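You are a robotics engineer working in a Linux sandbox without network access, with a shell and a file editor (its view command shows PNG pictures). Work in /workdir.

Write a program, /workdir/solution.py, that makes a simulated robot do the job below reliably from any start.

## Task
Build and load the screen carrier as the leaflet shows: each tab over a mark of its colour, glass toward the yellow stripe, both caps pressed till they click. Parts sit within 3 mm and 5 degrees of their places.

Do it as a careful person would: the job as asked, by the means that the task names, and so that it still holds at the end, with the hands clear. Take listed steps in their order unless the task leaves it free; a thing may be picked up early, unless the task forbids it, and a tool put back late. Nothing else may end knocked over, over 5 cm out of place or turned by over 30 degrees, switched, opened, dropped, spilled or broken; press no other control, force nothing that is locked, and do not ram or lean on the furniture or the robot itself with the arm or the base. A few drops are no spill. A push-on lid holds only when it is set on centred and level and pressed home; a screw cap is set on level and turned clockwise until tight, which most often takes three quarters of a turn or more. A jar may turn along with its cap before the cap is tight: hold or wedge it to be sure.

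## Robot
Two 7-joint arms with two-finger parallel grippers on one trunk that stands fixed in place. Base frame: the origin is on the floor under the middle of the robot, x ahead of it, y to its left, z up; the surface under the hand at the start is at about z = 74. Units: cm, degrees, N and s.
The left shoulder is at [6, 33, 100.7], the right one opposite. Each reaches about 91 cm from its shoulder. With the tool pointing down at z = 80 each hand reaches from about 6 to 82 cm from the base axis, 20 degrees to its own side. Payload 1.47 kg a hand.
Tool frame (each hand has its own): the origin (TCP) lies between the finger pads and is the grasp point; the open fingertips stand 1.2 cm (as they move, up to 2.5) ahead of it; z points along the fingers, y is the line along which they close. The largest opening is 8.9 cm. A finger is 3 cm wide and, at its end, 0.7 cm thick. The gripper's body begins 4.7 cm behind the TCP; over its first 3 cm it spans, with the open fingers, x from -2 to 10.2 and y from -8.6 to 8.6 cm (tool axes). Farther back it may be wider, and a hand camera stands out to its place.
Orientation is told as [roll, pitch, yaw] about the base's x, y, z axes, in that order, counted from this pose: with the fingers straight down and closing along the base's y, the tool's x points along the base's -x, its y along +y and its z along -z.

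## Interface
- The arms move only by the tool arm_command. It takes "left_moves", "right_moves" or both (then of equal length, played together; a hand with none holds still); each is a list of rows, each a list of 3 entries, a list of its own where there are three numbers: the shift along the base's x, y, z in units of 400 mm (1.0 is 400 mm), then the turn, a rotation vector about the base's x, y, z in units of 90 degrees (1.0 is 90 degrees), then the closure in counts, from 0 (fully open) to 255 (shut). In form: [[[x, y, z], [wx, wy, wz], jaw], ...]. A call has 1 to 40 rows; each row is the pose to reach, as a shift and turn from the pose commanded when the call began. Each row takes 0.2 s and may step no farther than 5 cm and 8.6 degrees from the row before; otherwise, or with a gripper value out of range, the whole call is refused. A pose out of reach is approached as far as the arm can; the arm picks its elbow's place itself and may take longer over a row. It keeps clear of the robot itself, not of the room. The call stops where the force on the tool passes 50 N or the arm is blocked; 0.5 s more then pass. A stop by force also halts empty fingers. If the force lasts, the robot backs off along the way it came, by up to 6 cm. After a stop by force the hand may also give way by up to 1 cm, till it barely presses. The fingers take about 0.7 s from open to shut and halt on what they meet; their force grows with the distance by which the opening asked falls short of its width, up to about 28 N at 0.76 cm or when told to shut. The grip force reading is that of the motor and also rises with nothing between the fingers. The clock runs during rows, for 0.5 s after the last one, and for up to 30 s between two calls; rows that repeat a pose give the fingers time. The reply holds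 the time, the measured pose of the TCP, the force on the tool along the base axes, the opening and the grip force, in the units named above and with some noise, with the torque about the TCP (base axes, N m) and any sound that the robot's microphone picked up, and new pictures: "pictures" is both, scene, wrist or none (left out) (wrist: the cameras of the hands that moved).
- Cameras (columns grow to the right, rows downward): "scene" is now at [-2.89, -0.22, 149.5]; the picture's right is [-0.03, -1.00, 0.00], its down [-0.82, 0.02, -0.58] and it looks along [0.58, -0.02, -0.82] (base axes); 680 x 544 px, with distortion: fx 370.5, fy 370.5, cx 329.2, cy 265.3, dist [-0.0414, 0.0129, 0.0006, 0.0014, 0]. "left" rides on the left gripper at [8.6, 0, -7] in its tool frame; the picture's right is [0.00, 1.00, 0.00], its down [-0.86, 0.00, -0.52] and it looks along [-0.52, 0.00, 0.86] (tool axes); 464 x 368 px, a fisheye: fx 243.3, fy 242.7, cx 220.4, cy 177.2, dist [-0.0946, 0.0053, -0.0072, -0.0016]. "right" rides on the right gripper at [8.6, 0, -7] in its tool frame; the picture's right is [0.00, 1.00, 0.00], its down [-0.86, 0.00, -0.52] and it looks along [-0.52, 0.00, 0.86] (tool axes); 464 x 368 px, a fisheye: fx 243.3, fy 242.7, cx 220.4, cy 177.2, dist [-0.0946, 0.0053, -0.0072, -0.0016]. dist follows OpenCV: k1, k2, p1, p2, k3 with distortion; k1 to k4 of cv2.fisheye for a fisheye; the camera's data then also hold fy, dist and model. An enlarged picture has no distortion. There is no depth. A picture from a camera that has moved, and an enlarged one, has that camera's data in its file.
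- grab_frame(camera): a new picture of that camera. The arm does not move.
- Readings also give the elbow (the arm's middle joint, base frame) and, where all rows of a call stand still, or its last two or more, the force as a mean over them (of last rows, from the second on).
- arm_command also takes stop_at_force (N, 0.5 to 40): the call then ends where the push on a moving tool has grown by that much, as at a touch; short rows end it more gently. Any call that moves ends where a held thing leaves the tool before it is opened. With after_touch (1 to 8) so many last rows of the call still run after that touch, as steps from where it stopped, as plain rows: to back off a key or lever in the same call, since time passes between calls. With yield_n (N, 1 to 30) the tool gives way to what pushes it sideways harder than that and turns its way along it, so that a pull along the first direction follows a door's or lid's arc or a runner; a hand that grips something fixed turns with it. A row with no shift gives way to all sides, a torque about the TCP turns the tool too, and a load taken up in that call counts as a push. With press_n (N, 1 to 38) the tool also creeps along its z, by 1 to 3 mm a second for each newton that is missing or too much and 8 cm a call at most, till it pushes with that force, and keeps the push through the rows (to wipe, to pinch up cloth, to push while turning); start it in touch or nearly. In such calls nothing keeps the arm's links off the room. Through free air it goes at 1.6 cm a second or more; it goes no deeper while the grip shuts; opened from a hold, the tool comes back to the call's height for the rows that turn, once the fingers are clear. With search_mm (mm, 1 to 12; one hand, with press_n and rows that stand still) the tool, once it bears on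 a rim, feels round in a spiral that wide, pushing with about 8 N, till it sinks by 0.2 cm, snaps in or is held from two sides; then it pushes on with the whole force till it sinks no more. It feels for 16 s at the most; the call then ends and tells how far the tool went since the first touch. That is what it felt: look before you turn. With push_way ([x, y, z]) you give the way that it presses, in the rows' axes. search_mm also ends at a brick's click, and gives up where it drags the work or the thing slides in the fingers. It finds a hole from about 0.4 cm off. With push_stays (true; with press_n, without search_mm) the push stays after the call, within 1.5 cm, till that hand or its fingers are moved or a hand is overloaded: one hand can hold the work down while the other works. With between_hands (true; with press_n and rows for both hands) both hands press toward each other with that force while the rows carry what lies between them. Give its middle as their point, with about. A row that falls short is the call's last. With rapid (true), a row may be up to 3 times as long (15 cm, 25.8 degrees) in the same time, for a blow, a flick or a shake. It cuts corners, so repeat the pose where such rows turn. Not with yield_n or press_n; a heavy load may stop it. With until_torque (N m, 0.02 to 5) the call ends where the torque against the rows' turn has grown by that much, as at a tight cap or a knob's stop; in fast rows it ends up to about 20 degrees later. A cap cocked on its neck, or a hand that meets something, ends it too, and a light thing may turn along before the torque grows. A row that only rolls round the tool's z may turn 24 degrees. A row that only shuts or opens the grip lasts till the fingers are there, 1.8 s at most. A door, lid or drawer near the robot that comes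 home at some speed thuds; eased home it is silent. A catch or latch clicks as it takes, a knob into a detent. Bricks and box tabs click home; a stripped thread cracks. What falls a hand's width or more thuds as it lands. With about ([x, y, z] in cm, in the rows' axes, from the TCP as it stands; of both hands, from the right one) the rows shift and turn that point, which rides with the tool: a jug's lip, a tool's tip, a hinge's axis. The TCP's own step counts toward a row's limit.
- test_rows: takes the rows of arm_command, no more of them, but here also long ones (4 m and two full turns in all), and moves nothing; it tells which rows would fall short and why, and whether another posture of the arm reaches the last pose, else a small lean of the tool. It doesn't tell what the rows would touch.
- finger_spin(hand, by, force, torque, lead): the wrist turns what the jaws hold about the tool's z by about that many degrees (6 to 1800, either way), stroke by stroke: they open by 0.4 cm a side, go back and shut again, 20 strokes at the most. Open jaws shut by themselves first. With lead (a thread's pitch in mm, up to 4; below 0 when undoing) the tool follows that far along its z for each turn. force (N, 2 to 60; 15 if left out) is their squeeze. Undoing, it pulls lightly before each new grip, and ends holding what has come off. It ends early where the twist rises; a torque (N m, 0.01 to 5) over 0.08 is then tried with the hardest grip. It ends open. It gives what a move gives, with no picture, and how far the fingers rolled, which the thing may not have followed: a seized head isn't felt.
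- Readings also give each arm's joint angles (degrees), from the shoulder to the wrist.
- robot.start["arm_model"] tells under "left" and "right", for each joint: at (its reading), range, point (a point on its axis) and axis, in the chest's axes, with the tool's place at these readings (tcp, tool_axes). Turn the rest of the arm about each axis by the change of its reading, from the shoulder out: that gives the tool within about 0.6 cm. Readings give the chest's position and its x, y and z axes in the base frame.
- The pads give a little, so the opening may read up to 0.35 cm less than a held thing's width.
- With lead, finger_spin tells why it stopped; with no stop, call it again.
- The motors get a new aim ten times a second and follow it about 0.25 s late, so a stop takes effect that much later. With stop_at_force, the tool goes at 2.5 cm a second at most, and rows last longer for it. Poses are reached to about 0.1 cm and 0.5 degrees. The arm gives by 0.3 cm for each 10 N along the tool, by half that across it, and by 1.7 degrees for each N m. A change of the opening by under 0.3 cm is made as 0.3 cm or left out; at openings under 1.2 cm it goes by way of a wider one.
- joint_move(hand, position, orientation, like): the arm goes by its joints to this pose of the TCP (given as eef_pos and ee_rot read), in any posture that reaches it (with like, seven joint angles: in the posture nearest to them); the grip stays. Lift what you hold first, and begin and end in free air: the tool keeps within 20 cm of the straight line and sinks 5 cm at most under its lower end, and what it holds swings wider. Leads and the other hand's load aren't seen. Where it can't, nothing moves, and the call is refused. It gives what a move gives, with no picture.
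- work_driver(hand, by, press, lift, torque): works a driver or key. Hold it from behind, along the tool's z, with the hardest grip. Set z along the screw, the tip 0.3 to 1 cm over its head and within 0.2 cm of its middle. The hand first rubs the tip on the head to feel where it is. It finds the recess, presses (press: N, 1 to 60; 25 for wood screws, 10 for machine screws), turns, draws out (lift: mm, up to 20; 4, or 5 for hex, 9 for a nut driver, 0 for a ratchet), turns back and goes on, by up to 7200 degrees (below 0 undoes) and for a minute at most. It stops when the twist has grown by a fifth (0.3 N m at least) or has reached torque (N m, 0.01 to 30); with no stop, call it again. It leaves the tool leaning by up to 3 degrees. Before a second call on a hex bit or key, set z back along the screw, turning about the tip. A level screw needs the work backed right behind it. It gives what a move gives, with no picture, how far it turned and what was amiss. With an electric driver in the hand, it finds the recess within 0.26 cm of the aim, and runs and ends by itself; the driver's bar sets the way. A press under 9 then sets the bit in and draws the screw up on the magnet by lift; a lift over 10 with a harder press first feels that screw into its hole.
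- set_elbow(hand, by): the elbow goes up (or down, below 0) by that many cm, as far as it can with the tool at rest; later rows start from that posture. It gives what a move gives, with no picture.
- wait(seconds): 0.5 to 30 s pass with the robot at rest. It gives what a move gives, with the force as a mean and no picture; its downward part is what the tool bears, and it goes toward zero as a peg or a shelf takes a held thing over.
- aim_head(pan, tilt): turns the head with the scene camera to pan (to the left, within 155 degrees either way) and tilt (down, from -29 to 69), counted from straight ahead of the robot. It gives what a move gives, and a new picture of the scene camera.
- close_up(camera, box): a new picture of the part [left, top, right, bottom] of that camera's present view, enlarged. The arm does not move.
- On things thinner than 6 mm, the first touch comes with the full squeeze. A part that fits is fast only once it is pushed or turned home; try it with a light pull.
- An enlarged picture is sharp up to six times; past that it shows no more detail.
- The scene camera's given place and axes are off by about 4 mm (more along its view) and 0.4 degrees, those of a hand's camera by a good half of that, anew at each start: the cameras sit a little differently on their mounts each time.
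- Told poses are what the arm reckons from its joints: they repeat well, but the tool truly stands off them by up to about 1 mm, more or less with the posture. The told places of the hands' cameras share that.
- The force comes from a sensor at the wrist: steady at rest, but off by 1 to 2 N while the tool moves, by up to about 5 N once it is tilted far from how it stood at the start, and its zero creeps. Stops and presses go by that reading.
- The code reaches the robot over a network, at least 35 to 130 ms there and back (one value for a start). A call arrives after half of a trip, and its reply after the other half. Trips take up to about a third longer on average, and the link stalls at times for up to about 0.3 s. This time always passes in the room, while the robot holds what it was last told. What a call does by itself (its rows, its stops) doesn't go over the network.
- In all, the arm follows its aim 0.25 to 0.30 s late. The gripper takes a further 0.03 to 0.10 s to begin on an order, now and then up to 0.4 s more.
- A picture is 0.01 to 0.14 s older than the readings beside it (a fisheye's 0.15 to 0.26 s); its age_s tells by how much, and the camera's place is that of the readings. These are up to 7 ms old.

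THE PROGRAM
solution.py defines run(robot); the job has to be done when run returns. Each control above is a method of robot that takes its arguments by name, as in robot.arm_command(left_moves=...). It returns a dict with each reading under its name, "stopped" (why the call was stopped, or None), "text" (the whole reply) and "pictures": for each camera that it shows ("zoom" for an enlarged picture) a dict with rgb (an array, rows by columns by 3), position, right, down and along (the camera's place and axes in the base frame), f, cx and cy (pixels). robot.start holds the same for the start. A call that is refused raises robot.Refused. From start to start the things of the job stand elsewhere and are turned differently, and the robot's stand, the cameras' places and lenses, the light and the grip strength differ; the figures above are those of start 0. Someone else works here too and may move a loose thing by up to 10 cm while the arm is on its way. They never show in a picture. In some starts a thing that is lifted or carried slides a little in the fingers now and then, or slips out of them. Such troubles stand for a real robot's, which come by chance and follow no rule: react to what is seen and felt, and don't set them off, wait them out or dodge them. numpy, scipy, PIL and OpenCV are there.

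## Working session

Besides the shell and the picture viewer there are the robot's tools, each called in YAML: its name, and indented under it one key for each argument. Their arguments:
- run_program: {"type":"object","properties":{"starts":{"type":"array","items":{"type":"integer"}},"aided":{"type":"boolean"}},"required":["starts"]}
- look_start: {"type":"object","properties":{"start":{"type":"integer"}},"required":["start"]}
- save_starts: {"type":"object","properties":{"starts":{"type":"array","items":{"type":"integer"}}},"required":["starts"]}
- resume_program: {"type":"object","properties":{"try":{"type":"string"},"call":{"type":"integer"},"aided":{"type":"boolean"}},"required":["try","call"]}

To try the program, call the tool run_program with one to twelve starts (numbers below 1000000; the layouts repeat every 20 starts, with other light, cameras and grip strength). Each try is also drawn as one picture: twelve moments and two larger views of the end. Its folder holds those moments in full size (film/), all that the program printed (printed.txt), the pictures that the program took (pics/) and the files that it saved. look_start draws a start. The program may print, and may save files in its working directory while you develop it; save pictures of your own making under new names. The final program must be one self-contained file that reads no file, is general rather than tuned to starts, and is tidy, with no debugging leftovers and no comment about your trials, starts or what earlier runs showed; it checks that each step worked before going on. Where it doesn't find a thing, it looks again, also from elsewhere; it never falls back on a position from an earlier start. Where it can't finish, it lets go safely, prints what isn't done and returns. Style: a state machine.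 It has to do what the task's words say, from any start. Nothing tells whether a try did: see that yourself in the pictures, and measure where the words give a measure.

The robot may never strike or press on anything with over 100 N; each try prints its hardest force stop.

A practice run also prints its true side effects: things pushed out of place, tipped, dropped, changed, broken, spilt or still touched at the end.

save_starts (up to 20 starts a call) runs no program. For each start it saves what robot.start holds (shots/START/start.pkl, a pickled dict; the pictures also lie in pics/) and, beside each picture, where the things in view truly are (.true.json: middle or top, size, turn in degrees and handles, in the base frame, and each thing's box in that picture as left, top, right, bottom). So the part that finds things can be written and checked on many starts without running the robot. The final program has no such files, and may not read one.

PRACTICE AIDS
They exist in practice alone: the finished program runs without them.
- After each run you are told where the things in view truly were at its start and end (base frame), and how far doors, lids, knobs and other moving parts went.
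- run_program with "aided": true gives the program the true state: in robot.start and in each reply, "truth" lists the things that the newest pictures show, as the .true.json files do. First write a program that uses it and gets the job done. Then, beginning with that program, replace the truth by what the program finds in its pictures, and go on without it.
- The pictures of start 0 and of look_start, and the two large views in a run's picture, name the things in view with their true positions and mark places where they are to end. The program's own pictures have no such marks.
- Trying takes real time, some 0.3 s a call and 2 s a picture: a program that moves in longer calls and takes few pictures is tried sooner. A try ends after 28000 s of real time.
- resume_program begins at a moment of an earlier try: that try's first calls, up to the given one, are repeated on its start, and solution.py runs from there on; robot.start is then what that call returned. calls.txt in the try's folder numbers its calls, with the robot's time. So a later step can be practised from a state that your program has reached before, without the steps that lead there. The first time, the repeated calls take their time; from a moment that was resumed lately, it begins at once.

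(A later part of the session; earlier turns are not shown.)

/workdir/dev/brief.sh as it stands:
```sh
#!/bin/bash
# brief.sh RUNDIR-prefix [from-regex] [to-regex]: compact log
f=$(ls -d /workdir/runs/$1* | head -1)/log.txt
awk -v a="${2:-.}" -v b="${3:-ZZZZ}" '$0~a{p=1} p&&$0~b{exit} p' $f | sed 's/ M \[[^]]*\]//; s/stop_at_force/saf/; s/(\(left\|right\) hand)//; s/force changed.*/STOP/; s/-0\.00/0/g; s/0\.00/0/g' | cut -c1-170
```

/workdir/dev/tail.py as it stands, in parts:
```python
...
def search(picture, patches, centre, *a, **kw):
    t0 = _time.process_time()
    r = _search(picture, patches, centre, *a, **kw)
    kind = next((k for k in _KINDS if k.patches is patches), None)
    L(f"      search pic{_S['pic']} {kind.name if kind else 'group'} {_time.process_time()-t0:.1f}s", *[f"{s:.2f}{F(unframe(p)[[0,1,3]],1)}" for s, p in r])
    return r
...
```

```bash
cd /workdir && cat dev/tail.py && cat src/e_plan.py
```

```text
STATES_DEV = "find_base calibrate survey choose find_part find_screen grasp align insert press release check finish slide_base slide_holder arrange recover drag_holder press_top inspect salvage hand_over right_cap".split()

# ======================= development logging
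import sys as _sys, time as _time, os as _os, pickle as _pickle
_LOG = open("log.txt", "w")
_S = {"n": 0, "pic": 0, "job": None, "truth": None, "k": 0}
def L(*a):
    _LOG.write(" ".join(str(x) for x in a) + "\n"); _LOG.flush()
def F(v, n=2):
    return "[" + " ".join(f"{x:.{n}f}" for x in np.ravel(v)) + "]"
_call = Link.call
def call(self, control, **a):
    try: r = _call(self, control, **a)
    except self.robot.Refused as e:
        L("    REFUSED", control, str(e)[:300]); raise
    _S["n"] += 1
    if r.get("pictures"): _S["pic"] = _S["n"]
    hand = next((h for h in SHOULDERS if f"{h}_moves" in a), None)
    if hand:
        g = lambda k: r[f"{hand}_{k}"]
        extra = {k: v for k, v in a.items() if not k.endswith("_moves")}
        snd = [l for l in r["text"].split("\n") if any(w in l.lower() for w in ("sound", "click", "thud", "heard", "micro", "search", "felt", "touch", "sank"))]
        L(f"    #{_S['n']} t{r['time']:.0f} {hand[0]} n{len(a[hand+'_moves'])}", F(g("eef_pos")), F(g("ee_rot"), 1), "F", F(g("wrist_force"), 1), "M", F(g("moment")), "o", g("opening"), ("J" + F(g("joint angles"), 0)) if len(a[hand+'_moves']) > 9 or "out of reach" in r["text"] else "", "OOR" * ("out of reach" in r["text"]), extra or "", (r["stopped"] or "").replace("stopped in ","").replace("the force on the tool","force")[:70], snd or "")
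    elif control not in ("grab_frame", "close_up"):
        L(f"    #{_S['n']} {control}", a, r.get("stopped") or "", *([f"t{r['time']:.0f}", F(r[a['hand']+'_eef_pos']), "J" + F(r[a['hand']+'_joint angles'], 0)] if "hand" in a else []))
    if r.get("pictures") and r.get("truth"):
        _S["truth"] = r["truth"]; _S.setdefault("all", {})[_S["n"]] = r["truth"]
        j = _S["job"]
        if j is not None and j.load:
            k = j.seat.kind; p = j.arm.pose @ j.load.pose
            t = truth_near(k, p)
            if t: L("      held truth: rel", F(t[0]), "yaw", f"{t[1]:.1f}", "tilt", t[2], f"own {np.degrees(np.arccos(np.clip(p[2,2],-1,1))):.0f}")
    return r
Link.call = call
_NAMES = {"base": ("carrier base", 90, -0.8), "side panel": ("ribbed", 270, 3.3), "cross rail": ("notched", 0, 0.7), "keeper bar": ("keeper", 90, 0.5), "cap": ("cap", 0, 0.85), "screen holder": ("screen holder", 0, -1.1)}
for _c, _h in TAB_HEIGHTS.items(): _NAMES[f"{_c} screen"] = (_c, 180, (7.4 - _h) / 2)
def truth_near(kind, pose):
    name, dyaw, dz = _NAMES[kind.name]
    c = carry(pose, (0, 0, -dz))
    T = [t for t in _S["truth"] or [] if name in t["name"]]
    if not T: return None
    t = min(T, key=lambda t: np.linalg.norm(t["centre"] - c))
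    return pose[:3, :3].T @ (t["centre"] - c), (t["yaw"] + dyaw - heading(pose) + 90) % 180 - 90, t["tilt"]
_KINDS = [BASE, HOLDER, PANEL, RAIL, BAR, CAP, *SCREENS.values()]
_fit = fit
def fit(pictures, edges, guess, freedom, reach=0.4, **kw):
    picture = pictures[0]
    r = _fit(pictures, edges, guess, freedom, reach, **kw)
    if _S.get("quiet"): return r
    kind = next((k for k in _KINDS if k.edges is edges or k.__dict__.get('contour') is edges), None)
    t = kind and truth_near(kind, r.pose)
    _S["k"] += 1
    L(f"      fit{_S['k']} pic{_S['pic']} {kind.name if kind else 'group'} sup {r.support:.2f} of {r.visible} moved", F(unframe(inverse(guess) @ r.pose)), "at", F(unframe(r.pose)[:4]), f"truth {F(t[0])} {t[1]:.1f} tilt {t[2]}" if t else "")
    _pickle.dump(dict(pic=_S["pic"], cam=picture.pose, focal=picture.focal, centre=picture.centre, fisheye=picture.fisheye, blockers=list(picture.blockers), edges=edges, guess=guess, pose=r.pose, freedom=freedom, reach=reach, shape=picture.rgb.shape), _FITS); _FITS.flush()
    return r
_FITS = open("fits.pkl", "wb")
_see_load = see_load
def see_load(picture, kind, tool, held):
    _S["quiet"] = True; r = _see_load(picture, kind, tool, held); _S["quiet"] = False
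    t = truth_near(kind, tool @ r)
    L("      load moved", F(unframe(inverse(held) @ r)), f"truth {F(t[0])} {t[1]:.1f} tilt {t[2]}" if t else "")
    return r
_see_panel = Bench.see_panel
def see_panel(self, picture, seat):
    _S["quiet"] = True; r = _see_panel(self, picture, seat); _S["quiet"] = False
    t = truth_near(PANEL, r.pose)
    L(f"      panel sup {r.support:.2f} of {r.visible} off", F(unframe(inverse(self.base @ seat.pose) @ r.pose)[:2]), f"truth {F(t[0])} tilt {t[2]}" if t else "")
    return r
Bench.see_panel = see_panel
_search = search
def search(picture, patches, centre, *a, **kw):
    t0 = _time.process_time()
    r = _search(picture, patches, centre, *a, **kw)
    kind = next((k for k in _KINDS if k.patches is patches), None)
    L(f"      search pic{_S['pic']} {kind.name if kind else 'group'} {_time.process_time()-t0:.1f}s", *[f"{s:.2f}{F(unframe(p)[[0,1,3]],1)}" for s, p in r])
    return r
def _wrap_state(name):
    f = getattr(Job, name)
    def g(self):
        _S["job"] = self
        L(name, self.bench.todo[0].kind.name if self.bench.todo else "", f"step {len(self.bench.built)}")
        r = f(self)
        if name == "choose" and self.plan is not None: L("      plan", self.plan.hand, f"{self.plan.cost:.1f}", F(unframe(self.plan.grip @ DOWN), 1), F(unframe(self.plan.seat_grip @ DOWN), 1))
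        if name == "calibrate": L("      cameras", *[F(unframe(a.camera_correction)) for a in self.arms.values()], F(unframe(self.bench.base)))
        if name == 'arrange': L('      slide', F(self.slide), 'drag', F(self.drag))
        if name == "inspect" and self.load:
            t = truth_near(self.load.kind, self.arm.pose @ self.load.pose); L("      in hand", F(unframe(inverse(self.load.pose) @ DOWN), 1), "truth", t and F(t[0]), t and f"{t[1]:.1f}", "->", r.__name__)
        if name == "insert": L("      short", f"{self.short:.2f}")
        return r
    g.__name__ = name; setattr(Job, name, g)
import inspect as _inspect
for _n in STATES_DEV:
    if hasattr(Job, _n): _wrap_state(_n)
_again = Job.again
def again(self, state, reason, *a, **k):
    L("!! AGAIN", reason); print("again:", len(self.bench.built), reason)
    return _again(self, state, reason, *a, **k)
Job.again = again



def _quiet(f):
    def g(*a, **k):
        q = _S.get("quiet"); _S["quiet"] = True
        try: return f(*a, **k)
        finally: _S["quiet"] = q
    return g
_locate = _quiet(locate)
def locate(pictures, kind, expected, things, *a):
    r = _locate(pictures, kind, expected, things, *a)
    _S["case"] = _S.get("case", 0) + 1
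    j = _S["job"]; b = j.bench; P = lambda parts: [(p.kind.name, p.pose) for p in parts]
    _pickle.dump(dict(pictures=[_plain(p) for p in pictures], head=None, base=b.base, holder=b.holder, rack=b.rack, leaflet=b.leaflet, built=P(b.built), todo=P(b.todo),
                      loose=P([p for p in b.loose if p is not j.part]), part=P([j.part])[0], seat=P([j.seat])[0], last_seen=expected[0], found=r and r.pose,
                      truth={k: v for k, v in _S["all"].items() if k > _S["n"] - 40}), open(f"case{_S['case']}.pkl", "wb"))
    t = r and truth_near(kind, r.pose)
    L(f"      locate case{_S['case']}", r and f"sup {r.support:.2f} of {r.visible} at {F(unframe(r.pose), 1)}", t and f"truth {F(t[0])} tilt {t[2]} own {np.degrees(np.arccos(np.clip(r.pose[2,2],-1,1))):.0f}")
    return r
_see_in_hand = _quiet(see_in_hand)
def see_in_hand(picture, load, tool, span, things):
    r = _see_in_hand(picture, load, tool, span, things)
    _S["hand"] = _S.get("hand", 0) + 1
    _pickle.dump(dict(picture=_plain(picture), kind=load.kind.name, held=load.pose, tool=tool, span=span, things=[(p.kind.name, p.pose) for p in things], found=[s.pose for s in r], truth=_S["truth"]), open(f"hand{_S['hand']}.pkl", "wb"))
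    t = truth_near(load.kind, tool @ r[0].pose)
    L(f"      hand{_S['hand']}", *[f"{s.support:.2f}/{s.visible}" for s in r], "moved", F(unframe(inverse(load.pose) @ r[0].pose), 1), t and f"truth {F(t[0])} {t[1]:.1f}")
    return r
_plan_salvage, _plan_handover = plan_salvage, plan_handover
def plan_salvage(goal, pose, *a):
    h, g = _plan_salvage(goal, pose, *a)
    L("      grip", h, f"c{g.costs:.1f} span {g.spans} ov {overlap(g.sweep(pose, (0, 2, 5)), a[0]):.1f} tip", F((g.tools @ (0, 0, 2.5, 1))[:3], 1), "dir", F(g.tools[:3, 2], 1), "at", F((pose @ g.tools)[:3, 3]), F((pose @ g.tools)[:3, 2], 1))
    return h, g
def plan_handover(goal, hand, load, span):
    g, X = _plan_handover(goal, hand, load, span)
    L("      pass", f"c{g.costs:.1f} tip", F((g.tools @ (0, 0, 2.5, 1))[:3], 1), "dir", F(g.tools[:3, 2], 1), "A", F((X @ inverse(load.pose))[:3, 2], 1), "B", F((X @ g.tools)[:3, 3]), F((X @ g.tools)[:3, 2], 1))
    return g, X
def _plain(p): return dict(rgb=p.rgb.astype(np.uint8), focal=p.focal, centre=p.centre, fisheye=p.fisheye, pose=p.pose, blockers=list(p.blockers))
_give_up = Job.give_up
def give_up(self, trouble):
    L("GIVE UP", trouble)
    return _give_up(self, trouble)
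Job.give_up = give_up

# ---- injected drops
DROP_STEPS = lambda rng: [0, 2]
STOP_AFTER = 3
_travel, _init, _choose = Arm.travel, Job.__init__, Job.choose
def init(self, robot):
    _init(self, robot)
    _S["rng"] = np.random.default_rng(int(abs(sum(robot.start["left_eef_pos"]) * 1000 + sum(robot.start["right_eef_pos"]) * 37)) + int(robot.start["pictures"]["scene"]["rgb"][::9, ::9].sum()))
    _S["drops"] = list(DROP_STEPS(_S["rng"])); L("drops", _S["drops"])
Job.__init__ = init
Job.choose = lambda self: None if len(self.bench.built) >= STOP_AFTER else _choose(self)
def travel(self, tool, opening=None, clear=CLEAR_HEIGHT):
    j = _S["job"]
    if self.load and len(j.bench.built) in _S["drops"] and distance(tool, self.pose) > 5:
        _S["drops"].remove(len(j.bench.built))
        poses = self.route(tool, clear)
        k = int(_S["rng"].integers(3, max(4, min(len(poses) - 2, 22))))
        rows = []
        for i, p in enumerate(poses[:k + 2]):
            turn = Rotation.from_matrix(p[:3, :3] @ self.aim[:3, :3].T).as_rotvec(degrees=True)
            rows.append([((p[:3, 3] - self.aim[:3, 3]) / 40).tolist(), (turn / 90).tolist(), SHUT if i < k else int(255 * (1 - (self.opening + 1.0) / 8.89))])
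        L("INJECT drop at row", k, "of", len(poses)); print("inject", len(j.bench.built), k, len(poses))
        self.link.call("arm_command", **{f"{self.hand}_moves": rows})
        self.jaw, self.aim = rows[-1][2], self.pose
        raise Dropped
    return _travel(self, tool, opening, clear)
Arm.travel = travel
# ---------------------------------------------------------------- choosing grips

HOVER = 0.8
LONGEST_DRAG = 4.2
HOOK_OPENING = 6.8


def grip_pose(offset, depth, yaw, tilt):
    """The tool's pose in a part's frame, with the fingers' lowest corner that deep."""
    tips = frame(offset, 0.0, 1.5 * abs(np.sin(np.radians(tilt))) - depth, yaw, tilt)
    return tips @ frame(z=FINGERTIP) @ DOWN


def hand_points(opening):
    """Points on the fingers, the gripper's body and its camera, in the tool's frame."""
    half = opening / 2
    rings = [((-1.5, 1.5), (half, half + 0.7), 2.5), ((-1.5, 1.5), (half + 1.4,), 1.6),
             ((-1.5, 1.5), (half + 2.6,), -1.8), ((-2.0, 2.0), (7.5,), -4.0),
             ((-3.5, 4.0), (0.0, 6.0), -7.0), ((-4.5,), (0.0, 5.0), -13.0), ((8.0, 11.5), (0.0, 3.0), -5.0)]
    return np.array([(x, side * y, z) for xs, ys, z in rings for x in xs for y in ys for side in (-1, 1)])


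def crowding(tools, opening, obstacles):
    """For each tool pose, how far the hand would get into the margin round the obstacles."""
    points = np.einsum("...ij,nj->...ni", tools[..., :3, :3], hand_points(opening)) + tools[..., None, :3, 3]
    worst = np.zeros(tools.shape[:-2])
    for pose, low, high in obstacles:
        local = carry(inverse(pose), points)
        worst = np.maximum(worst, 0.8 + np.minimum(local - low, high - local).min(-1).max(-1))
    return worst


def tab_clash(tools, screens):
    """For each tool pose, how far the fingers would get into the margin beside a screen's tab."""
    worst = np.zeros(tools.shape[:-2])
    for screen, depth in itertools.product(screens, (0.8, -0.7)):
        x, y, _ = np.moveaxis(carry(inverse(screen.pose), tools[..., :3, 3] + depth * tools[..., :3, 2]), -1, 0)
        worst = np.maximum(worst, (3.1 - np.abs(x - screen.kind.tab)) * (np.abs(y) < 3.6))
    return worst


@dataclass
class Plan:
    cost: float
    hand: str
    grip: np.ndarray        # the tool in the frame of the part where it waits
    seat_grip: np.ndarray   # the tool in the frame of the part's seat
    depth: float


def plan_transfer(kind, source, target, obstacles=(), screens=()):
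    """The easiest way to take a part from one pose to the other without changing the grip."""
    holds = np.array([grip_pose(offset, kind.depth, yaw, tilt) for offset, yaw, tilt in kind.grips])
    holds = np.array([frame(yaw=turn) for turn in kind.turns])[:, None] @ holds
    awkward = np.array([0.035 * tilt + 0.2 * abs(offset) + 0.3 * (offset * np.cos(np.radians(yaw)) > 0)
                        for offset, yaw, tilt in kind.grips])
    taking, setting = source @ holds, target @ holds
    crowded = 4 * crowding(taking, kind.openings[0], obstacles) ** 2
    screens = [*screens, Part(kind, source)] if kind.is_screen else []
    plans = []
    for hand in SHOULDERS:
        take = crowded + 10 * tab_clash(taking, screens) ** 2 + np.maximum(strain(hand, taking), strain(hand, raised(taking, 2.0)))
        put = 10 * tab_clash(setting, screens) ** 2 + np.maximum(
            strain(hand, setting), strain(hand, raised(setting, kind.entry + HOVER)))
        if kind is BAR:
            put[1:] = np.inf    # the fingers must come down on the side that has no tall tabs
        across = SHOULDERS[hand][1] * (source - target)[1, 3] < 0
        costs = take.min(axis=0) + put.min(axis=0) + awkward + 0.4 * across
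        best = costs.argmin()
        plans.append(Plan(costs[best], hand, holds[take[:, best].argmin(), best],
                          holds[put[:, best].argmin(), best], kind.depth))
    return min(plans, key=lambda plan: plan.cost)


def plan_kind(sources, targets, obstacles=(), screens=()):
    """Shares parts of one kind out among their seats. Returns (part, seat, plan) for each."""
    plans = [[plan_transfer(source.kind, source.pose, target.pose, obstacles, screens) for source in sources]
             for target in targets]
    pairs = zip(*linear_sum_assignment([[plan.cost for plan in row] for row in plans]))
    return [(sources[j], targets[i], plans[i][j]) for i, j in pairs]


def cost_of_job(base, loose, steps):
    total = 0.0
    for kind in {part.kind for part in loose}:
        seats = [Part(kind, base @ step.pose) for step in steps if step.kind is kind]
        total += sum(plan.cost for *_, plan in plan_kind([part for part in loose if part.kind is kind], seats))
    return total


def plan_view(hand, eye, place, now, obstacles):
    """The easiest tool pose that has the hand's camera near the eye and the place well in view."""
    out = bearing(place - SHOULDERS[hand])
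    tools = np.array([frame(*(eye - back * direction(out)), out, -tilt, side) @ frame(yaw=roll) @ DOWN @ frame(*-CAMERA)
                      for back in (0, 4, 8, 12, 16) for tilt in (0, 15, 30) for side in (-15, 0, 15)
                      for roll in range(60, 301, 30)])
    x, y, z = ((inverse(tools) @ [*place, 1.0])[:, :3] - CAMERA).T
    askew = (np.degrees(np.arctan2(x, z)) + 17.0) ** 2 / 100 + np.degrees(np.arctan2(y, z)) ** 2 / 600
    moved = np.linalg.norm(tools[:, :3, :3] @ CAMERA + tools[:, :3, 3] - eye, axis=1)
    turned = Rotation.from_matrix(tools[:, :3, :3] @ now[:3, :3].T).magnitude()
    costs = strain(hand, tools) + askew + 0.25 * moved + 0.3 * turned + 10 * crowding(tools, FULL_OPENING, obstacles) ** 2
    return tools[costs.argmin()]


def plan_slide(picture, base, loose, steps):
    """The shift of the base toward the robot that makes the job easiest; it may be none."""
    def cost(shift):
        return cost_of_job(shifted(base, shift + (0.7, 0.0, 0.0)), loose, steps)

    options = [(cost(np.zeros(3)), np.zeros(3))]
    for lean in (-20, -10, 0, 10, 20):
        way = -direction(heading(far_edge(base)) + lean)
        for length in range(room_to_slide(picture, base, way), 2, -2):
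            effort = 3.0 + 0.25 * length + abs(lean) / 30
            if effort < min(total for total, _ in options):
                options.append((effort + cost(length * way), length * way))
    return min(options, key=lambda option: option[0])[1]


def plan_hook(base, slide, obstacles):
    """The hand and its poses for drawing the base along by its far edge.

    The hand leans less as it comes nearer, and rolls about the line on which it touches.
    """
    edge, way = far_edge(base), unit(slide)
    along = -np.linalg.norm((edge - base)[:3, 3]) * (way @ edge[:3, 1]) / abs(way @ edge[:3, 0])
    touch = edge @ frame(0.7, np.clip(along, -5.0, 5.0), BASE_SIZE[2])
    lengths = np.linspace(0.0, np.linalg.norm(slide) + 1.0, int(np.linalg.norm(slide) / 1.5) + 2)
    tilts = np.array([np.linspace(first, last, len(lengths))
                      for first in range(10, 46, 5) for last in range(5, first + 1, 5)])
    hooks = np.array([[shifted(touch, way * length) @ frame(yaw=180.0, pitch=tilt) @ DOWN @ frame(1.5, 0.0, -0.6)
                       for length, tilt in zip(lengths, row)] for row in tilts])
    awkward = 4 * crowding(hooks, HOOK_OPENING, obstacles) ** 2 + 0.03 * tilts
    costs = {hand: (strain(hand, hooks) + awkward).sum(axis=1) + 0.05 * np.ptp(tilts, axis=1) for hand in SHOULDERS}
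    hand = min(costs, key=lambda hand: costs[hand].min())
    return hand, hooks[costs[hand].argmin()]


def plan_drag(holder, screens):
    """The shift of the holder that brings its farthest screen within reach; it may be none."""
    def excess(lift):
        return max(min(posture(hand, raised(screen.pose @ grip_pose(0.0, screen.kind.depth, 0, 0), lift))[0]
                       for hand in SHOULDERS) for screen in screens) - STRETCH

    length = min(LONGEST_DRAG, excess(9.2) + 1.0) * (excess(2.0) > -0.8)
    return -np.sign(holder[0, 1]) * holder[:3, 1] * length


def plan_drag_grip(screens):
    """The nearest screen, and a deep grip on its middle."""
    screen = min(screens, key=lambda screen: screen.pose[0, 3])
    holds = [grip_pose(0.0, 3.5, yaw, 0) for yaw in (0, 180)]
    plans = [Plan(strain(hand, screen.pose @ hold), hand, hold, hold, 3.5) for hand in SHOULDERS for hold in holds]
    return screen, min(plans, key=lambda plan: plan.cost)


def far_edge(base):
    """The middle of the base's far edge, as a pose whose x points away from the robot."""
    turn = 90 * round(-heading(base) / 90)
    return base @ frame(yaw=turn) @ frame(BASE_SIZE[turn // 90 % 2] / 2)


def room_to_slide(picture, base, way):
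    """How far the base can slide this way before it meets something or the table's edge."""
    length, width, _ = BASE_SIZE
    rim = carry(base, outline(rectangle(0, 0, 0, length + 0.6, width + 0.6), "any", spacing=1.0)[:, :3])
    for step in range(1, 25):
        points = rim + step * way
        outside = np.any(np.abs(carry(inverse(base), points)[:, :2]) > BASE_SIZE[:2] / 2 + 1.2, axis=1)
        outside &= (points - base[:3, 3]) @ way > 0
        if np.sum(lookup(picture.tint("table"), picture.project(points)[None])[0, outside] < 0.3) > 1:
            return step - 1
    return 24


def slanted(seat, kind, spacing, steps):
    """Poses over a seat, each by a shift along the part and the lifts of two points at its foot."""
    height = kind.size[2]
    return [seat @ frame(shift, 0.0, (front + back) / 2 - height, pitch=np.degrees((back - front) / spacing))
            @ frame(z=height) for shift, front, back in steps]


def panel_way(seat):
    """A panel's front end goes into the groove first, and along it to its end."""
    return slanted(seat, PANEL, PANEL.size[0],
                   [(-0.4, 1.8, 2.6), (-0.4, 0.55, 1.45), (0.2, 0.55, 1.45), (0.2, 0.55, 0.55), (0, 0.4, 0.4), (0, 0, 0)])


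def rail_way(seat, front, back):
    """A rail's way onto two panels whose tops stand off their places by so much along it.

    Its front notch takes one panel and pushes it over, till the other notch is above the second.
    """
    return slanted(seat, RAIL, 2 * GROOVE,
                   [(front, 2.0, 3.0), (front, 0.75, 1.75), (back, 0.75, 1.75), (back, 0.75, 0.75), (0, 0.7, 0.7), (0, 0, 0)])
```

```bash
cd /workdir && ls runs/022_start5 && dev/brief.sh 022_start5 | grep -n -E "^(==|STATE|locate|grip|in hand|pass|again)|state|DROP" | head -120
```

```text
calls.txt
case1.pkl
case2.pkl
case3.pkl
case4.pkl
case5.pkl
case6.pkl
case7.pkl
case8.pkl
case9.pkl
film
film.png
fits.pkl
hand1.pkl
hand2.pkl
log.txt
pics
printed.txt
solution.py
```

```bash
cd /workdir && dev/brief.sh 022_start5 INJECT | grep -v -E "^\s+(fit|search)" | grep -v " n[1-3][0-9] " | cut -c1-200 | head -150
```

```text
INJECT drop at row 4 of 15
    #34 t73 l n6 [58.42 21.45 92.61] [0.0 0.0 -179.8] F [0.5 -0.1 -0.2] o 2.04     ['heard: thud']
recover side panel step 0
    #35 t76 l n9 [62.28 29.60 96.22] [15.0 0.3 167.4] F [0.3 -0.1 -0.4] o 8.88     
    #40 t87 l n9 [53.16 19.33 97.31] [-13.1 -7.4 48.0] F [0.7 0.1 -0.3] o 8.88     
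      locate case1 sup 0.62 of 408 at [58.7 26.4 75.4 5.1 -0.1 -161.6] truth [-0.69 -0.08 -0.07] tilt 20 own 162
!! AGAIN the side panel cannot be taken up again
salvage side panel step 0
      grip left c8.1 span 1.1 ov 0.0 tip [-4.5 0.7 -3.5] dir [-0.0 0.4 0.9] at [54.30 24.57 81.01] [0.0 -0.1 -1.0]
    #46 t116 l n2 [54.28 24.33 80.80] [5.8 0.1 -175.4] F [1.3 -2.6 -0.2] o 2.28     
    #47 t117 l n2 [54.28 24.58 80.85] [6.8 0.0 -174.9] F [0.1 0.1 -0.2] o 3.92     
recover side panel step 0
    #49 set_elbow {'hand': 'left', 'by': 20.0}  t121 [54.20 25.12 85.79] J[48 15 -42 123 23 47 -4]
    #52 set_elbow {'hand': 'left', 'by': 20.0}  t125 [61.76 34.91 96.17] J[22 24 -36 91 29 76 -29]
    #56 t136 l n9 [53.66 23.86 97.27] [-13.1 -7.4 53.6] F [0.0 -0.1 0.0] o 8.83     
    #58 set_elbow {'hand': 'left', 'by': 20.0}  t137 [53.68 23.90 97.30] J[52 -9 -40 128 -10 44 -109]
      locate case2 sup 0.72 of 436 at [58.2 24.9 75.5 4.7 0.1 179.3] truth [0.03 0.03 0] tilt 0 own 179
!! AGAIN the side panel cannot be taken up again
salvage side panel step 0
      grip left c8.3 span 1.1 ov 0.0 tip [-0.0 0.0 -5.3] dir [-0.0 0.0 1.0] at [58.17 24.98 83.30] [-0.0 -0.0 -1.0]
    #61 set_elbow {'hand': 'left', 'by': 20.0}  t157 [64.74 24.10 98.11] J[39 29 -33 82 0 74 -58]
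    #63 t162 l n1 [58.14 25.02 88.32] [0.7 0.1 -175.6] F [0.2 0.1 0.0] o 2.44     
    #65 t166 l n2 [58.16 25.00 83.61] [0.8 0.0 -175.6] F [-0.1 -0.4 0.7] o 1.12     
inspect side panel step 0
    #68 aim_head {'pan': 0.0, 'tilt': 48.0} 
      held truth: rel [-0.03 -0.07 -0.02] yaw 0.1 tilt 0 own 180
      held truth: rel [-0.03 -0.07 -0.02] yaw 0.1 tilt 0 own 180
      hand1 0.72/231 0.86/111 0.87/236 0.88/110 moved [-0.2 -0.2 -0.1 0.4 -0.2 1.3] truth [0.21 0.07 0.07] 0.5
    #71 t182 l n5 [50.01 9.93 105.97] [0.0 0.1 -90.3] F [0.2 0.0 -1.3] o 1.08     
    #72 aim_head {'pan': 0.0, 'tilt': 48.0} 
      held truth: rel [-0.04 -0.01 -0.03] yaw 0.3 tilt 0 own 180
      held truth: rel [-0.04 -0.01 -0.03] yaw 0.3 tilt 0 own 180
      hand2 0.71/129 0.32/242 0.75/111 0.25/242 moved [-0.0 -0.2 -0.4 -0.1 0.2 0.9] truth [-0.03 0.11 0.34] 0.2
      in hand [-0.0 0.0 1.6 -0.0 0.1 0.0] truth [-0.02 -0.01 0.10] 0.3 -> align
align side panel step 0
      held truth: rel [-0.07 -0.06 0.02] yaw 0.0 tilt 0 own 0
      load moved [-0.06 -0.03 0.12 0.07 -0.16 0] truth [-0.02 -0.03 -0.10] -0.1 tilt 0
insert side panel step 0
    #76 t190 l n2 [60.43 6.85 84.75] [0.0 2.3 167.0] F [0.1 -0.2 -1.7] o 1.08     
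      short 0.13
release side panel step 0
    #78 t194 l n2 [60.34 6.87 82.72] [0.1 0.3 167.2] F [0.4 -0.1 0.1] o 2.04     
    #79 t196 l n5 [60.33 6.89 86.86] [0.1 0.3 167.2] F [0.2 -0.1 -0.6] o 2.04     
check side panel step 0
    #80 t197 l n3 [60.32 6.91 89.90] [0.1 0.3 167.2] F [0.2 -0.3 -0.4] o 2.04     
    #81 t198 l n2 [60.31 6.91 89.88] [0.1 0.3 167.1] F [0.0 -0.4 -0.3] o 8.88     
      panel sup 0.99 of 120 off [0.01 0.60] truth [-0.05 -0.25 0.07] tilt 6
choose side panel step 1
      plan left 1.0 [0.0 0.0 -0.7 0.0 0.0 0.0] [0.0 0.0 -0.7 0.0 0.0 0.0]
find_part side panel step 1
grasp side panel step 1
    #85 t203 l n2 [57.75 23.69 89.17] [0.2 0.0 -176.3] F [0.3 0.0 -0.4] o 2.28     
    #86 t205 l n4 [57.85 23.51 84.57] [0.2 0.1 -175.8] F [0.0 -0.1 -0.1] o 2.28     
    #87 t205 l n1 [57.84 23.51 84.59] [0.2 0.1 -175.3] F [-0.1 0.0 -0.2] o 2.28     
    #88 t208 l n9 [57.80 23.50 80.41] [0.2 0.1 -175.3] F [0.4 0.0 -0.3] o 2.28   {'saf': 6.0}  
    #89 t209 l n2 [57.80 23.59 80.39] [-0.2 0.1 -175.3] F [0.2 2.0 -0.3] o 1.12     
    #90 t210 l n3 [57.81 23.51 82.35] [0.1 0.1 -175.3] F [0.2 0.2 -1.5] o 1.12     
align side panel step 1
      held truth: rel [0.03 -0.01 -0.07] yaw 0.3 tilt 0 own 0
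      load moved [0.05 0.06 0.02 -0.07 0.50 0] truth [0 -0.07 -0.09] 0.4 tilt 0
insert side panel step 1
    #94 t220 l n2 [56.52 -9.31 82.64] [0.1 1.7 -12.3] F [0.0 -0.2 -1.4] o 1.08     
      short 0.10
release side panel step 1
    #96 t223 l n2 [56.78 -9.36 80.50] [-0.1 -0.2 -12.4] F [0.5 -0.4 -0.4] o 2.04     
    #97 t225 l n5 [56.74 -9.34 84.69] [-0.1 -0.1 -12.4] F [0.0 0.0 -0.5] o 2.04     
check side panel step 1
    #98 t226 l n4 [56.76 -9.39 89.18] [-0.1 -0.2 -12.4] F [-0.2 0.0 -0.2] o 2.04     
    #99 t228 l n2 [56.77 -9.39 89.18] [-0.1 -0.2 -12.4] F [-0.2 -0.2 -0.2] o 8.88     
      panel sup 0.87 of 120 off [0.08 0.59] truth [0.01 -0.32 0.07] tilt 6
choose cross rail step 2
      plan right 1.0 [0.6 0.0 0.5 180.0 10.0 0.0] [0.6 0.0 0.5 180.0 10.0 0.0]
find_part cross rail step 2
grasp cross rail step 2
    #105 t244 r n2 [58.94 16.50 89.21] [0.2 10.4 -175.9] F [0.3 0.2 0.0] o 2.16     
    #106 t246 r n5 [59.07 16.54 81.71] [0.1 10.1 -175.6] F [0.3 0.4 0.0] o 2.16     
    #107 t248 r n7 [59.10 16.51 78.52] [0.1 10.1 -175.6] F [0.4 0.2 0.3] o 2.16   {'saf': 6.0}  
    #108 t249 r n2 [59.11 16.50 78.53] [0.2 10.3 -175.5] F [0.6 -0.7 0.3] o 0.79     
    #109 t250 r n3 [59.11 16.54 80.51] [0.1 10.1 -175.6] F [0.2 0.4 -0.3] o 0.79     
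align cross rail step 2
INJECT drop at row 8 of 15
recover cross rail step 2
    #111 set_elbow {'hand': 'right', 'by': 20.0}  t255 [64.35 4.99 90.91] J[22 42 15 71 -9 59 -12]
    #118 t276 l n9 [58.42 3.72 97.37] [-13.0 -7.1 34.8] F [0.1 -0.4 -0.5] o 8.88     
      locate case3 sup 0.88 of 417 at [63.0 12.5 76.0 -10.2 3.1 -66.4] truth [0.05 0.31 -0.05] tilt 80 own 66
!! AGAIN the cross rail cannot be taken up again
salvage cross rail step 2
      grip left c35.1 span 0.8 ov 2.8 tip [6.4 0.3 -1.2] dir [0.0 0.4 -0.9] at [69.41 11.93 76.77] [-0.2 -0.6 -0.7]
    #125 t307 l n2 [69.47 12.31 77.21] [-41.3 3.3 -10.2] F [0.0 -0.1 -0.4] o 0.0     
    #126 t308 l n2 [69.47 12.30 77.23] [-41.4 3.3 -10.2] F [-0.2 -0.5 0.5] o 2.68     
recover cross rail step 2
    #133 t328 l n9 [57.44 11.10 97.36] [-13.2 -7.4 41.3] F [0.4 -0.4 0.1] o 8.83     
      locate case4 sup 0.88 of 457 at [63.0 12.1 75.7 -12.4 4.6 -77.1] truth [0.01 0.33 -0.05] tilt 90 own 77
!! AGAIN the cross rail cannot be taken up again
salvage cross rail step 2
      grip left c46.1 span 3.5 ov 4.5 tip [-8.5 0.5 -1.8] dir [0.0 1.0 -0.0] at [54.45 12.27 77.96] [-0.1 0.0 -1.0]
    #139 t352 l n2 [54.54 12.40 79.23] [-0.3 -4.4 167.9] F [2.2 2.1 0.0] o 4.92     
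recover cross rail step 2
    #146 t370 l n9 [57.49 10.88 97.44] [-12.8 -7.3 40.8] F [0.1 -0.4 -0.1] o 8.83     
      locate case5 sup 0.88 of 454 at [63.0 12.1 75.7 -12.4 4.6 -77.0] truth [0.01 0.34 -0.06] tilt 90 own 77
!! AGAIN the cross rail cannot be taken up again
salvage cross rail step 2
      grip right c45.9 span 3.5 ov 4.2 tip [-8.5 0.1 -1.8] dir [0.3 1.0 -0.0] at [53.89 12.40 78.34] [0.2 -0.0 -1.0]
    #152 t400 r n9 [52.94 12.60 83.24] [-0.3 -10.5 -12.3] F [0.2 0.6 0.2] o 4.92     
    #154 t404 r n2 [53.76 12.61 79.31] [-0.3 -10.5 -12.2] F [2.4 3.8 -0.1] o 4.84     
recover cross rail step 2
    #157 t415 r n8 [35.91 -56.99 102.00] [-0.4 -0.4 140.2] F [0.0 0.2 0.1] o 4.92     
    #158 set_elbow {'hand': 'left', 'by': 20.0}  t416 [35.97 57.02 102.08] J[-20 -19 -16 126 -6 72 6]
    #164 t432 l n9 [57.51 10.85 97.43] [-12.9 -7.4 40.9] F [0.0 -0.2 0.2] o 8.83     
      locate case6 sup 0.87 of 454 at [63.0 12.1 75.7 -12.4 4.6 -77.0] truth [0.02 0.35 -0.06] tilt 90 own 77
!! AGAIN the cross rail cannot be taken up again
salvage cross rail step 2
      grip left c47.5 span 3.5 ov 4.6 tip [-6.4 0.5 -1.8] dir [0.0 1.0 -0.0] at [56.52 11.81 77.82] [-0.1 0.0 -1.0]
    #169 t452 l n1 [56.85 11.68 82.76] [-0.1 -4.7 167.9] F [0.5 -0.2 -0.1] o 4.96     
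    #171 t456 l n2 [56.62 11.88 79.23] [-0.2 -4.8 167.9] F [0.8 2.3 0.3] o 4.92     
recover cross rail step 2
    #178 t473 l n9 [57.49 10.82 97.44] [-12.8 -7.4 40.8] F [0.0 -0.3 -0.2] o 8.83     
      locate case7 sup 0.88 of 452 at [63.0 12.1 75.7 -12.5 4.6 -77.1] truth [0.02 0.32 -0.04] tilt 90 own 77
!! AGAIN the cross rail cannot be taken up again
salvage cross rail step 2
      grip right c48.0 span 3.5 ov 4.5 tip [-6.3 0.1 -1.8] dir [0.3 1.0 -0.0] at [55.94 11.94 78.14] [0.2 -0.0 -1.0]
    #184 t503 r n9 [55.00 12.16 83.07] [-0.4 -11.0 -12.4] F [-0.1 0.2 -0.2] o 4.92     
    #185 t504 r n1 [54.99 12.17 83.08] [0.0 -10.4 -12.5] F [-0.2 0.4 0.2] o 4.92     
    #187 t508 r n2 [55.70 12.09 79.32] [0.0 -10.4 -12.4] F [2.0 3.3 0.6] o 4.84     
recover cross rail step 2
    #190 t520 r n8 [35.95 -56.97 101.98] [-0.1 0.1 140.2] F [-0.4 0.2 -0.4] o 4.92     
    #191 set_elbow {'hand': 'left', 'by': 20.0}  t521 [35.96 56.97 102.06] J[1 -22 -34 126 -13 73 13]
    #197 t536 l n9 [57.46 10.73 97.40] [-13.1 -7.6 41.0] F [0.1 0.3 -0.2] o 8.83     
      locate case8 sup 0.87 of 453 at [63.0 12.1 75.7 -12.4 4.5 -76.9] truth [0.02 0.34 -0.05] tilt 90 own 77
!! AGAIN the cross rail cannot be taken up again
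salvage cross rail step 2
      grip right c49.8 span 3.5 ov 4.7 tip [-4.2 0.1 -1.8] dir [0.3 1.0 -0.0] at [58.01 11.48 77.99] [0.2 -0.0 -1.0]
    #203 t566 r n1 [57.12 11.57 82.94] [0.2 10.5 167.6] F [-0.3 0.0 0.0] o 4.92     
    #205 t570 r n2 [57.65 11.55 80.18] [0.1 10.5 167.6] F [0.1 2.5 -0.1] o 4.88     
recover cross rail step 2
    #208 set_elbow {'hand': 'left', 'by': 20.0}  t581 [35.96 56.92 102.08] J[-20 -19 -16 126 -5 72 6]
    #214 t596 l n9 [57.43 10.77 97.46] [-13.0 -7.6 40.7] F [0.0 0.0 -0.2] o 8.83     
      locate case9 sup 0.88 of 453 at [63.0 12.1 75.7 -12.4 4.5 -77.2] truth [0.02 0.33 -0.03] tilt 90 own 77
!! AGAIN the cross rail cannot be taken up again
GIVE UP the cross rail cannot be taken up again
```

```bash
cd /workdir && ls runs/022_start5/pics | tail -12 && cat dev/pic.py && python dev/pic.py 022_start5 $(ls runs/022_start5/pics | grep png | tail -4 | cut -c1-3 | sed 's/^0*//' | paste -sd,) 2 600; ls view | tail
```

```text
234_left.json
234_left.png
236_left.json
236_left.png
247_left.json
247_left.png
249_left.json
249_left.png
253_left.json
253_left.png
255_left.json
255_left.png
# pic.py RUN call,call,.. [cols] [size]: pictures by call number
import sys,glob; sys.path.insert(0,'/workdir/dev')
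from PIL import Image, ImageDraw
def rundir(r): return sorted(glob.glob(f'/workdir/runs/{r}*'))[0]
def picfile(run,call):
    calls=[int(l.split()[0]) for l in open(rundir(run)+'/calls.txt') if l.split()[-1] in ('grab_frame','close_up','aim_head')]
    fs=[f for f in sorted(glob.glob(f"{rundir(run)}/pics/*.png"),key=lambda f:int(f.split('/')[-1].split('_')[0])) if '/000_' not in f]
    return fs[calls.index(call)]
if __name__=='__main__':
    cols=int(sys.argv[3]) if len(sys.argv)>3 else 2; sz=int(sys.argv[4]) if len(sys.argv)>4 else 640
    items=[(x.split(':')[0],int(x.split(':')[1])) if ':' in x else (sys.argv[1],int(x)) for x in sys.argv[2].split(',')]
    ims=[Image.open(picfile(*x)).convert('RGB') for x in items]
    hh=max(int(sz*i.height/max(i.width,i.height)) for i in ims)
    W=Image.new('RGB',(cols*sz,((len(ims)+cols-1)//cols)*hh))
    for k,(x,im) in enumerate(zip(items,ims)):
        s=sz/max(im.size); im=im.resize((int(im.width*s),int(im.height*s)),Image.LANCZOS)
        ImageDraw.Draw(im).text((3,3),str(x[1]),fill=(255,255,0)); W.paste(im,((k%cols)*sz,(k//cols)*hh))
    W.save('/workdir/view/a.png')
a.png
b.png
b2.png
mont0.png
mont1.png
truth.txtTraceback (most recent call last):
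  File "/workdir/dev/pic.py", line 12, in <module>
    ims=[Image.open(picfile(*x)).convert('RGB') for x in items]
                    ~~~~~~~^^^^
  File "/workdir/dev/pic.py", line 8, in picfile
    return fs[calls.index(call)]
              ~~~~~~~~~~~^^^^^^
ValueError: 247 is not in list
```

```bash
cd /workdir && python - <<'E'
from PIL import Image
ims=[Image.open(f'runs/022_start5/pics/{k}_left.png').convert('RGB') for k in (247,249,253,255)]
W=Image.new('RGB',(1280,1016))
for i,im in enumerate(ims): W.paste(im.resize((640,508),Image.LANCZOS),((i%2)*640,(i//2)*508))
W.save('view/a.png')
E
```

```text
(no output)
```

View /workdir/view/a.png

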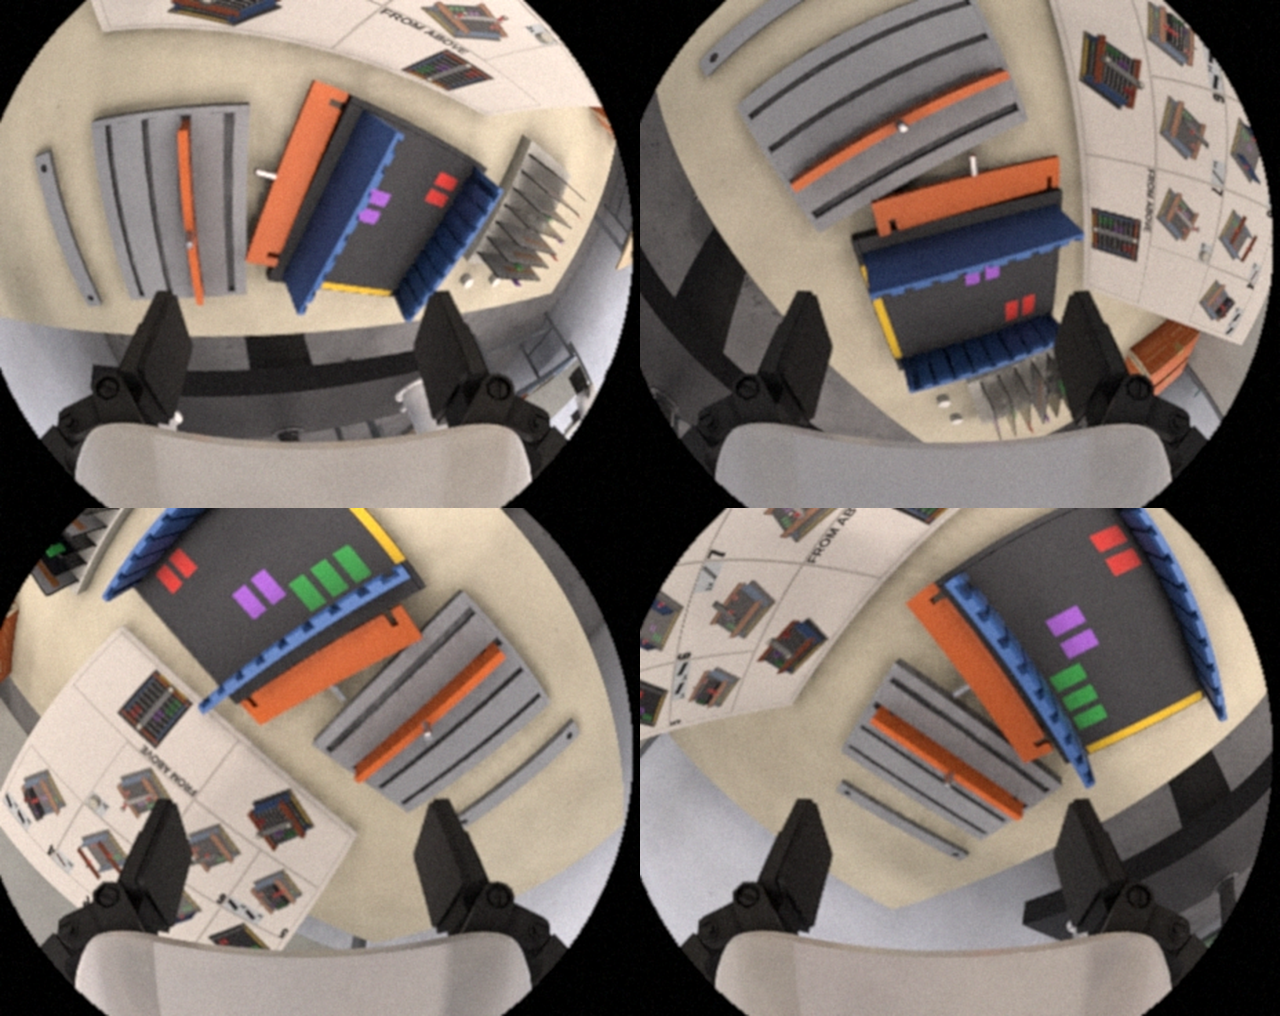

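```bash
cd /workdir && python - <<'E'
import glob,re
for d in sorted(glob.glob('runs/0*')):
    try: L=open(d+'/log.txt').read().split('\n')
    except: continue
    st=None; last=None; ev=[]; inj=False; t0=None; mx=0
    for l in L:
        m=re.match(r'(\w+) (.*) step (\d+)',l)
        if m: st=m.groups(); mx=max(mx,int(st[2]))
        if 'INJECT' in l: inj=True
        if 'left the tool' in l or ('thud' in l and not inj): ev.append(('DROP',st, l.strip()[:40]))
        if l.startswith('recover') : inj=False
        m=re.search(r'load moved \[(.*?)\]',l)
        if m:
            v=[float(x) for x in m.group(1).split()]
            if abs(v[2])>0.4 or abs(v[0])>0.4: ev.append(('slide',st[2],v[2]))
    if ev or mx>=10: print(d[5:],mx,[e if e[0]=='slide' else (e[0],e[1] and (e[1][0],e[1][2])) for e in ev])
E
```

```text
014_start0 14 []
015_start1 14 []
015_start14 0 [('DROP', ('slide_base', '0'))]
016_start14 5 [('DROP', ('align', '0'))]
016_start2 12 []
016_start3 11 []
016_start4 12 []
016_start7 13 []
018_start10 5 [('slide', '1', -0.44)]
018_start12 7 [('DROP', ('align', '7'))]
018_start16 14 [('slide', '3', -1.07)]
018_start3 10 [('slide', '1', -0.46), ('DROP', ('align', '10'))]
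018_start4 14 []
018_start7 14 []
019_start10 14 [('slide', '2', -1.06), ('slide', '2', -0.49)]
019_start4 14 []
019_start7 14 []
021_start0 9 [('slide', '1', 0.01)]
021_start15 7 [('slide', '1', -0.42)]
021_start2 6 [('DROP', ('grasp', '6'))]
```

```bash
cd /workdir && cat dev/t_salv.py dev/mod.py && sed -n 1,40p dev/t_fall.py && export OMP_NUM_THREADS=1 OPENBLAS_NUM_THREADS=1 && timeout 500 python dev/t_salv.py '02[01]_*' 2>&1 | cut -c1-200
```

```text
import sys; sys.path.insert(0,'/workdir/dev')
from t_fall import *
import os
np.set_printoptions(precision=1,suppress=True,linewidth=200)
for f in files(sys.argv[1]):
    d=load(f); T=things(d); b=d['bench']; kind=d['kind']
    cf=f.replace('.pkl','.npy')
    if os.path.exists(cf): pose=np.load(cf)
    else:
        s=locate(d['pictures'],kind,[d['last_seen'],d['part'][1],b.base@d['seat'][1]],T,np.random.default_rng(0)); pose=laid_flat(kind,s.pose); np.save(cf,pose)
    t0=time.time()
    goal=Goal(kind,b.base@d['seat'][1],boxes_of(b.carrier(),b.base))
    hand,g=plan_salvage(goal,pose,boxes_of(T),[])
    tool=pose@g.tools; ld=Part(kind,pinched(kind,inverse(g.tools),g.spans))
    direct=goal.directly(hand,inverse(ld.pose)[None])[0]
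    w=ways_out(ld,tool,g.spans,boxes_of(T))[0]
    print(d['name'],kind.name[:6],'e',np.array(truth(d,pose)),hand,f'c{g.costs:.1f} span {g.spans} ov {overlap(g.sweep(pose),boxes_of(T)):.1f} tip',(g.tools@(0,0,2.5,1))[:3],'dir',g.tools[:3,2],'w',tool[:3,2],f'direct {direct:.1f} out',w,f'{time.time()-t0:.0f}s',end=' ')
    if direct>8:
        g2,X,c=plan_handover(goal,hand,ld,g.spans)
        print(f'\n      pass c{c:.1f} tip',(g2.tools@(0,0,2.5,1))[:3],'dir',g2.tools[:3,2],'A',(X@inverse(ld.pose))[:3,2],'B',(X@g2.tools)[:3,2],f'direct {goal.directly(other(hand),g2.tools[None])[0]:.1f} {time.time()-t0:.0f}s',end='')
    print(flush=True)
import glob
exec(''.join(open(f).read() for f in sorted(glob.glob('/workdir/src/[a-f]_*.py'))))
import sys,time; sys.path.insert(0,'/workdir/dev')
from cases import *
NAMES={"side panel":("ribbed",3.3),"cross rail":("notched",0.7),"keeper bar":("keeper",0.5),"cap":("cap",0.85)}
for c,h in TAB_HEIGHTS.items(): NAMES[f"{c} screen"]=(c,(7.4-h)/2)
def things(d):
    b=d['bench']
    T=[Part(GROUND,np.eye(4)),*(Part(p.kind,b.base@p.pose) for p in b.carrier()),*b.loose]
    T+=[Part(k,p) for k,p in ((HOLDER,b.holder),(LEAFLET,b.leaflet)) if p is not None]
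    for tr in d['truth'].values():
        r=[t for t in tr if 'panel holder' in t['name']]
        if r: T.append(Part(RACK,frame(*r[0]['centre'][:2],TABLE,r[0]['yaw']+90))); break
    return T
def truth(d,pose):
    name,dz=NAMES[d['kind'].name]; c=carry(pose,(0,0,-dz))
    T=[t for k in sorted(d['truth'])[-8:] for t in d['truth'][k] if name in t['name']]
    t=min(T,key=lambda t:np.linalg.norm(t['centre']-c))
    return np.linalg.norm(t['centre']-c), t['tilt']-np.degrees(np.arccos(np.clip(pose[2,2],-1,1))), t['tilt']
def draw(d,pose,k,half=110):
    p=d['pictures'][k]; im=p.rgb.astype(np.uint8).copy(); im=cv2.resize(im,None,fx=2,fy=2,interpolation=cv2.INTER_CUBIC)
    e=moved_edges(d['kind'].contour,pose); s=e[:,:3]-p.pose[:3,3]
    ok=((e[:,15]==0)|((s*e[:,6:9]).sum(1)>0))&((s*e[:,9:12]).sum(1)<0)
    for x,y in p.project(e[ok,:3])*2+.5: cv2.circle(im,(int(x),int(y)),1,(0,255,255),-1)
    c=(p.project(carry(pose,(0,0,-d['kind'].size[2]/2)))*2).astype(int); im=np.pad(im,((2*half,)*2,(2*half,)*2,(0,0)))
    c=np.clip(c,0,(927,735)); im=im[c[1]:c[1]+4*half,c[0]:c[0]+4*half].copy(); cv2.putText(im,d['name'],(4,16),0,.6,(255,0,255),2); return im
if __name__=='__main__':
    ims=[]
    for f in files(sys.argv[1]):
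        d=load(f); T=things(d); t0=time.time()
        S=locate(d['pictures'],d['kind'],[d['last_seen'],d['part'][1],d['bench'].base@d['seat'][1]],[t for t in T if np.linalg.norm((t.pose-d['last_seen'])[:2,3])<45 or t.kind is GROUND],np.random.default_rng(int(sys.argv[3])))
        S.sort(key=lambda s:-(s[0]+(s[1].support-.4)*s[1].visible/25)); poses=[s.pose for _,s in S]
        U=[]
        for c,x in S:
            if all(np.abs(x.pose-y.pose).max()>0.15 for _,y in U): U.append((c,x))
        print(d['name'],d['kind'].name,f'{time.time()-t0:.0f}s tilt',truth(d,poses[0])[2],' | '.join(f'{c:.1f} s{x.support:.2f}/{x.visible} e{truth(d,x.pose)[0]:.2f} {truth(d,x.pose)[1]:.0f}' for c,x in U[:2]),flush=True)
        ims.append(draw(d,poses[0],2))
    grid(ims,4,sys.argv[2] if len(sys.argv)>2 else '/workdir/view/a.png')
Traceback (most recent call last):
  File "/workdir/dev/t_salv.py", line 17, in <module>
    print(d['name'],kind.name[:6],'e',np.array(truth(d,pose)),hand,f'c{g.costs:.1f} span {g.spans} ov {overlap(g.sweep(pose),boxes_of(T)):.1f} tip',(g.tools@(0,0,2.5,1))[:3],'dir',g.tools[:3,2],'w',to
                                                                                                               ~~~~~~~^^^^^^
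TypeError: Grips.sweep() missing 1 required positional argument: 'backs'
```

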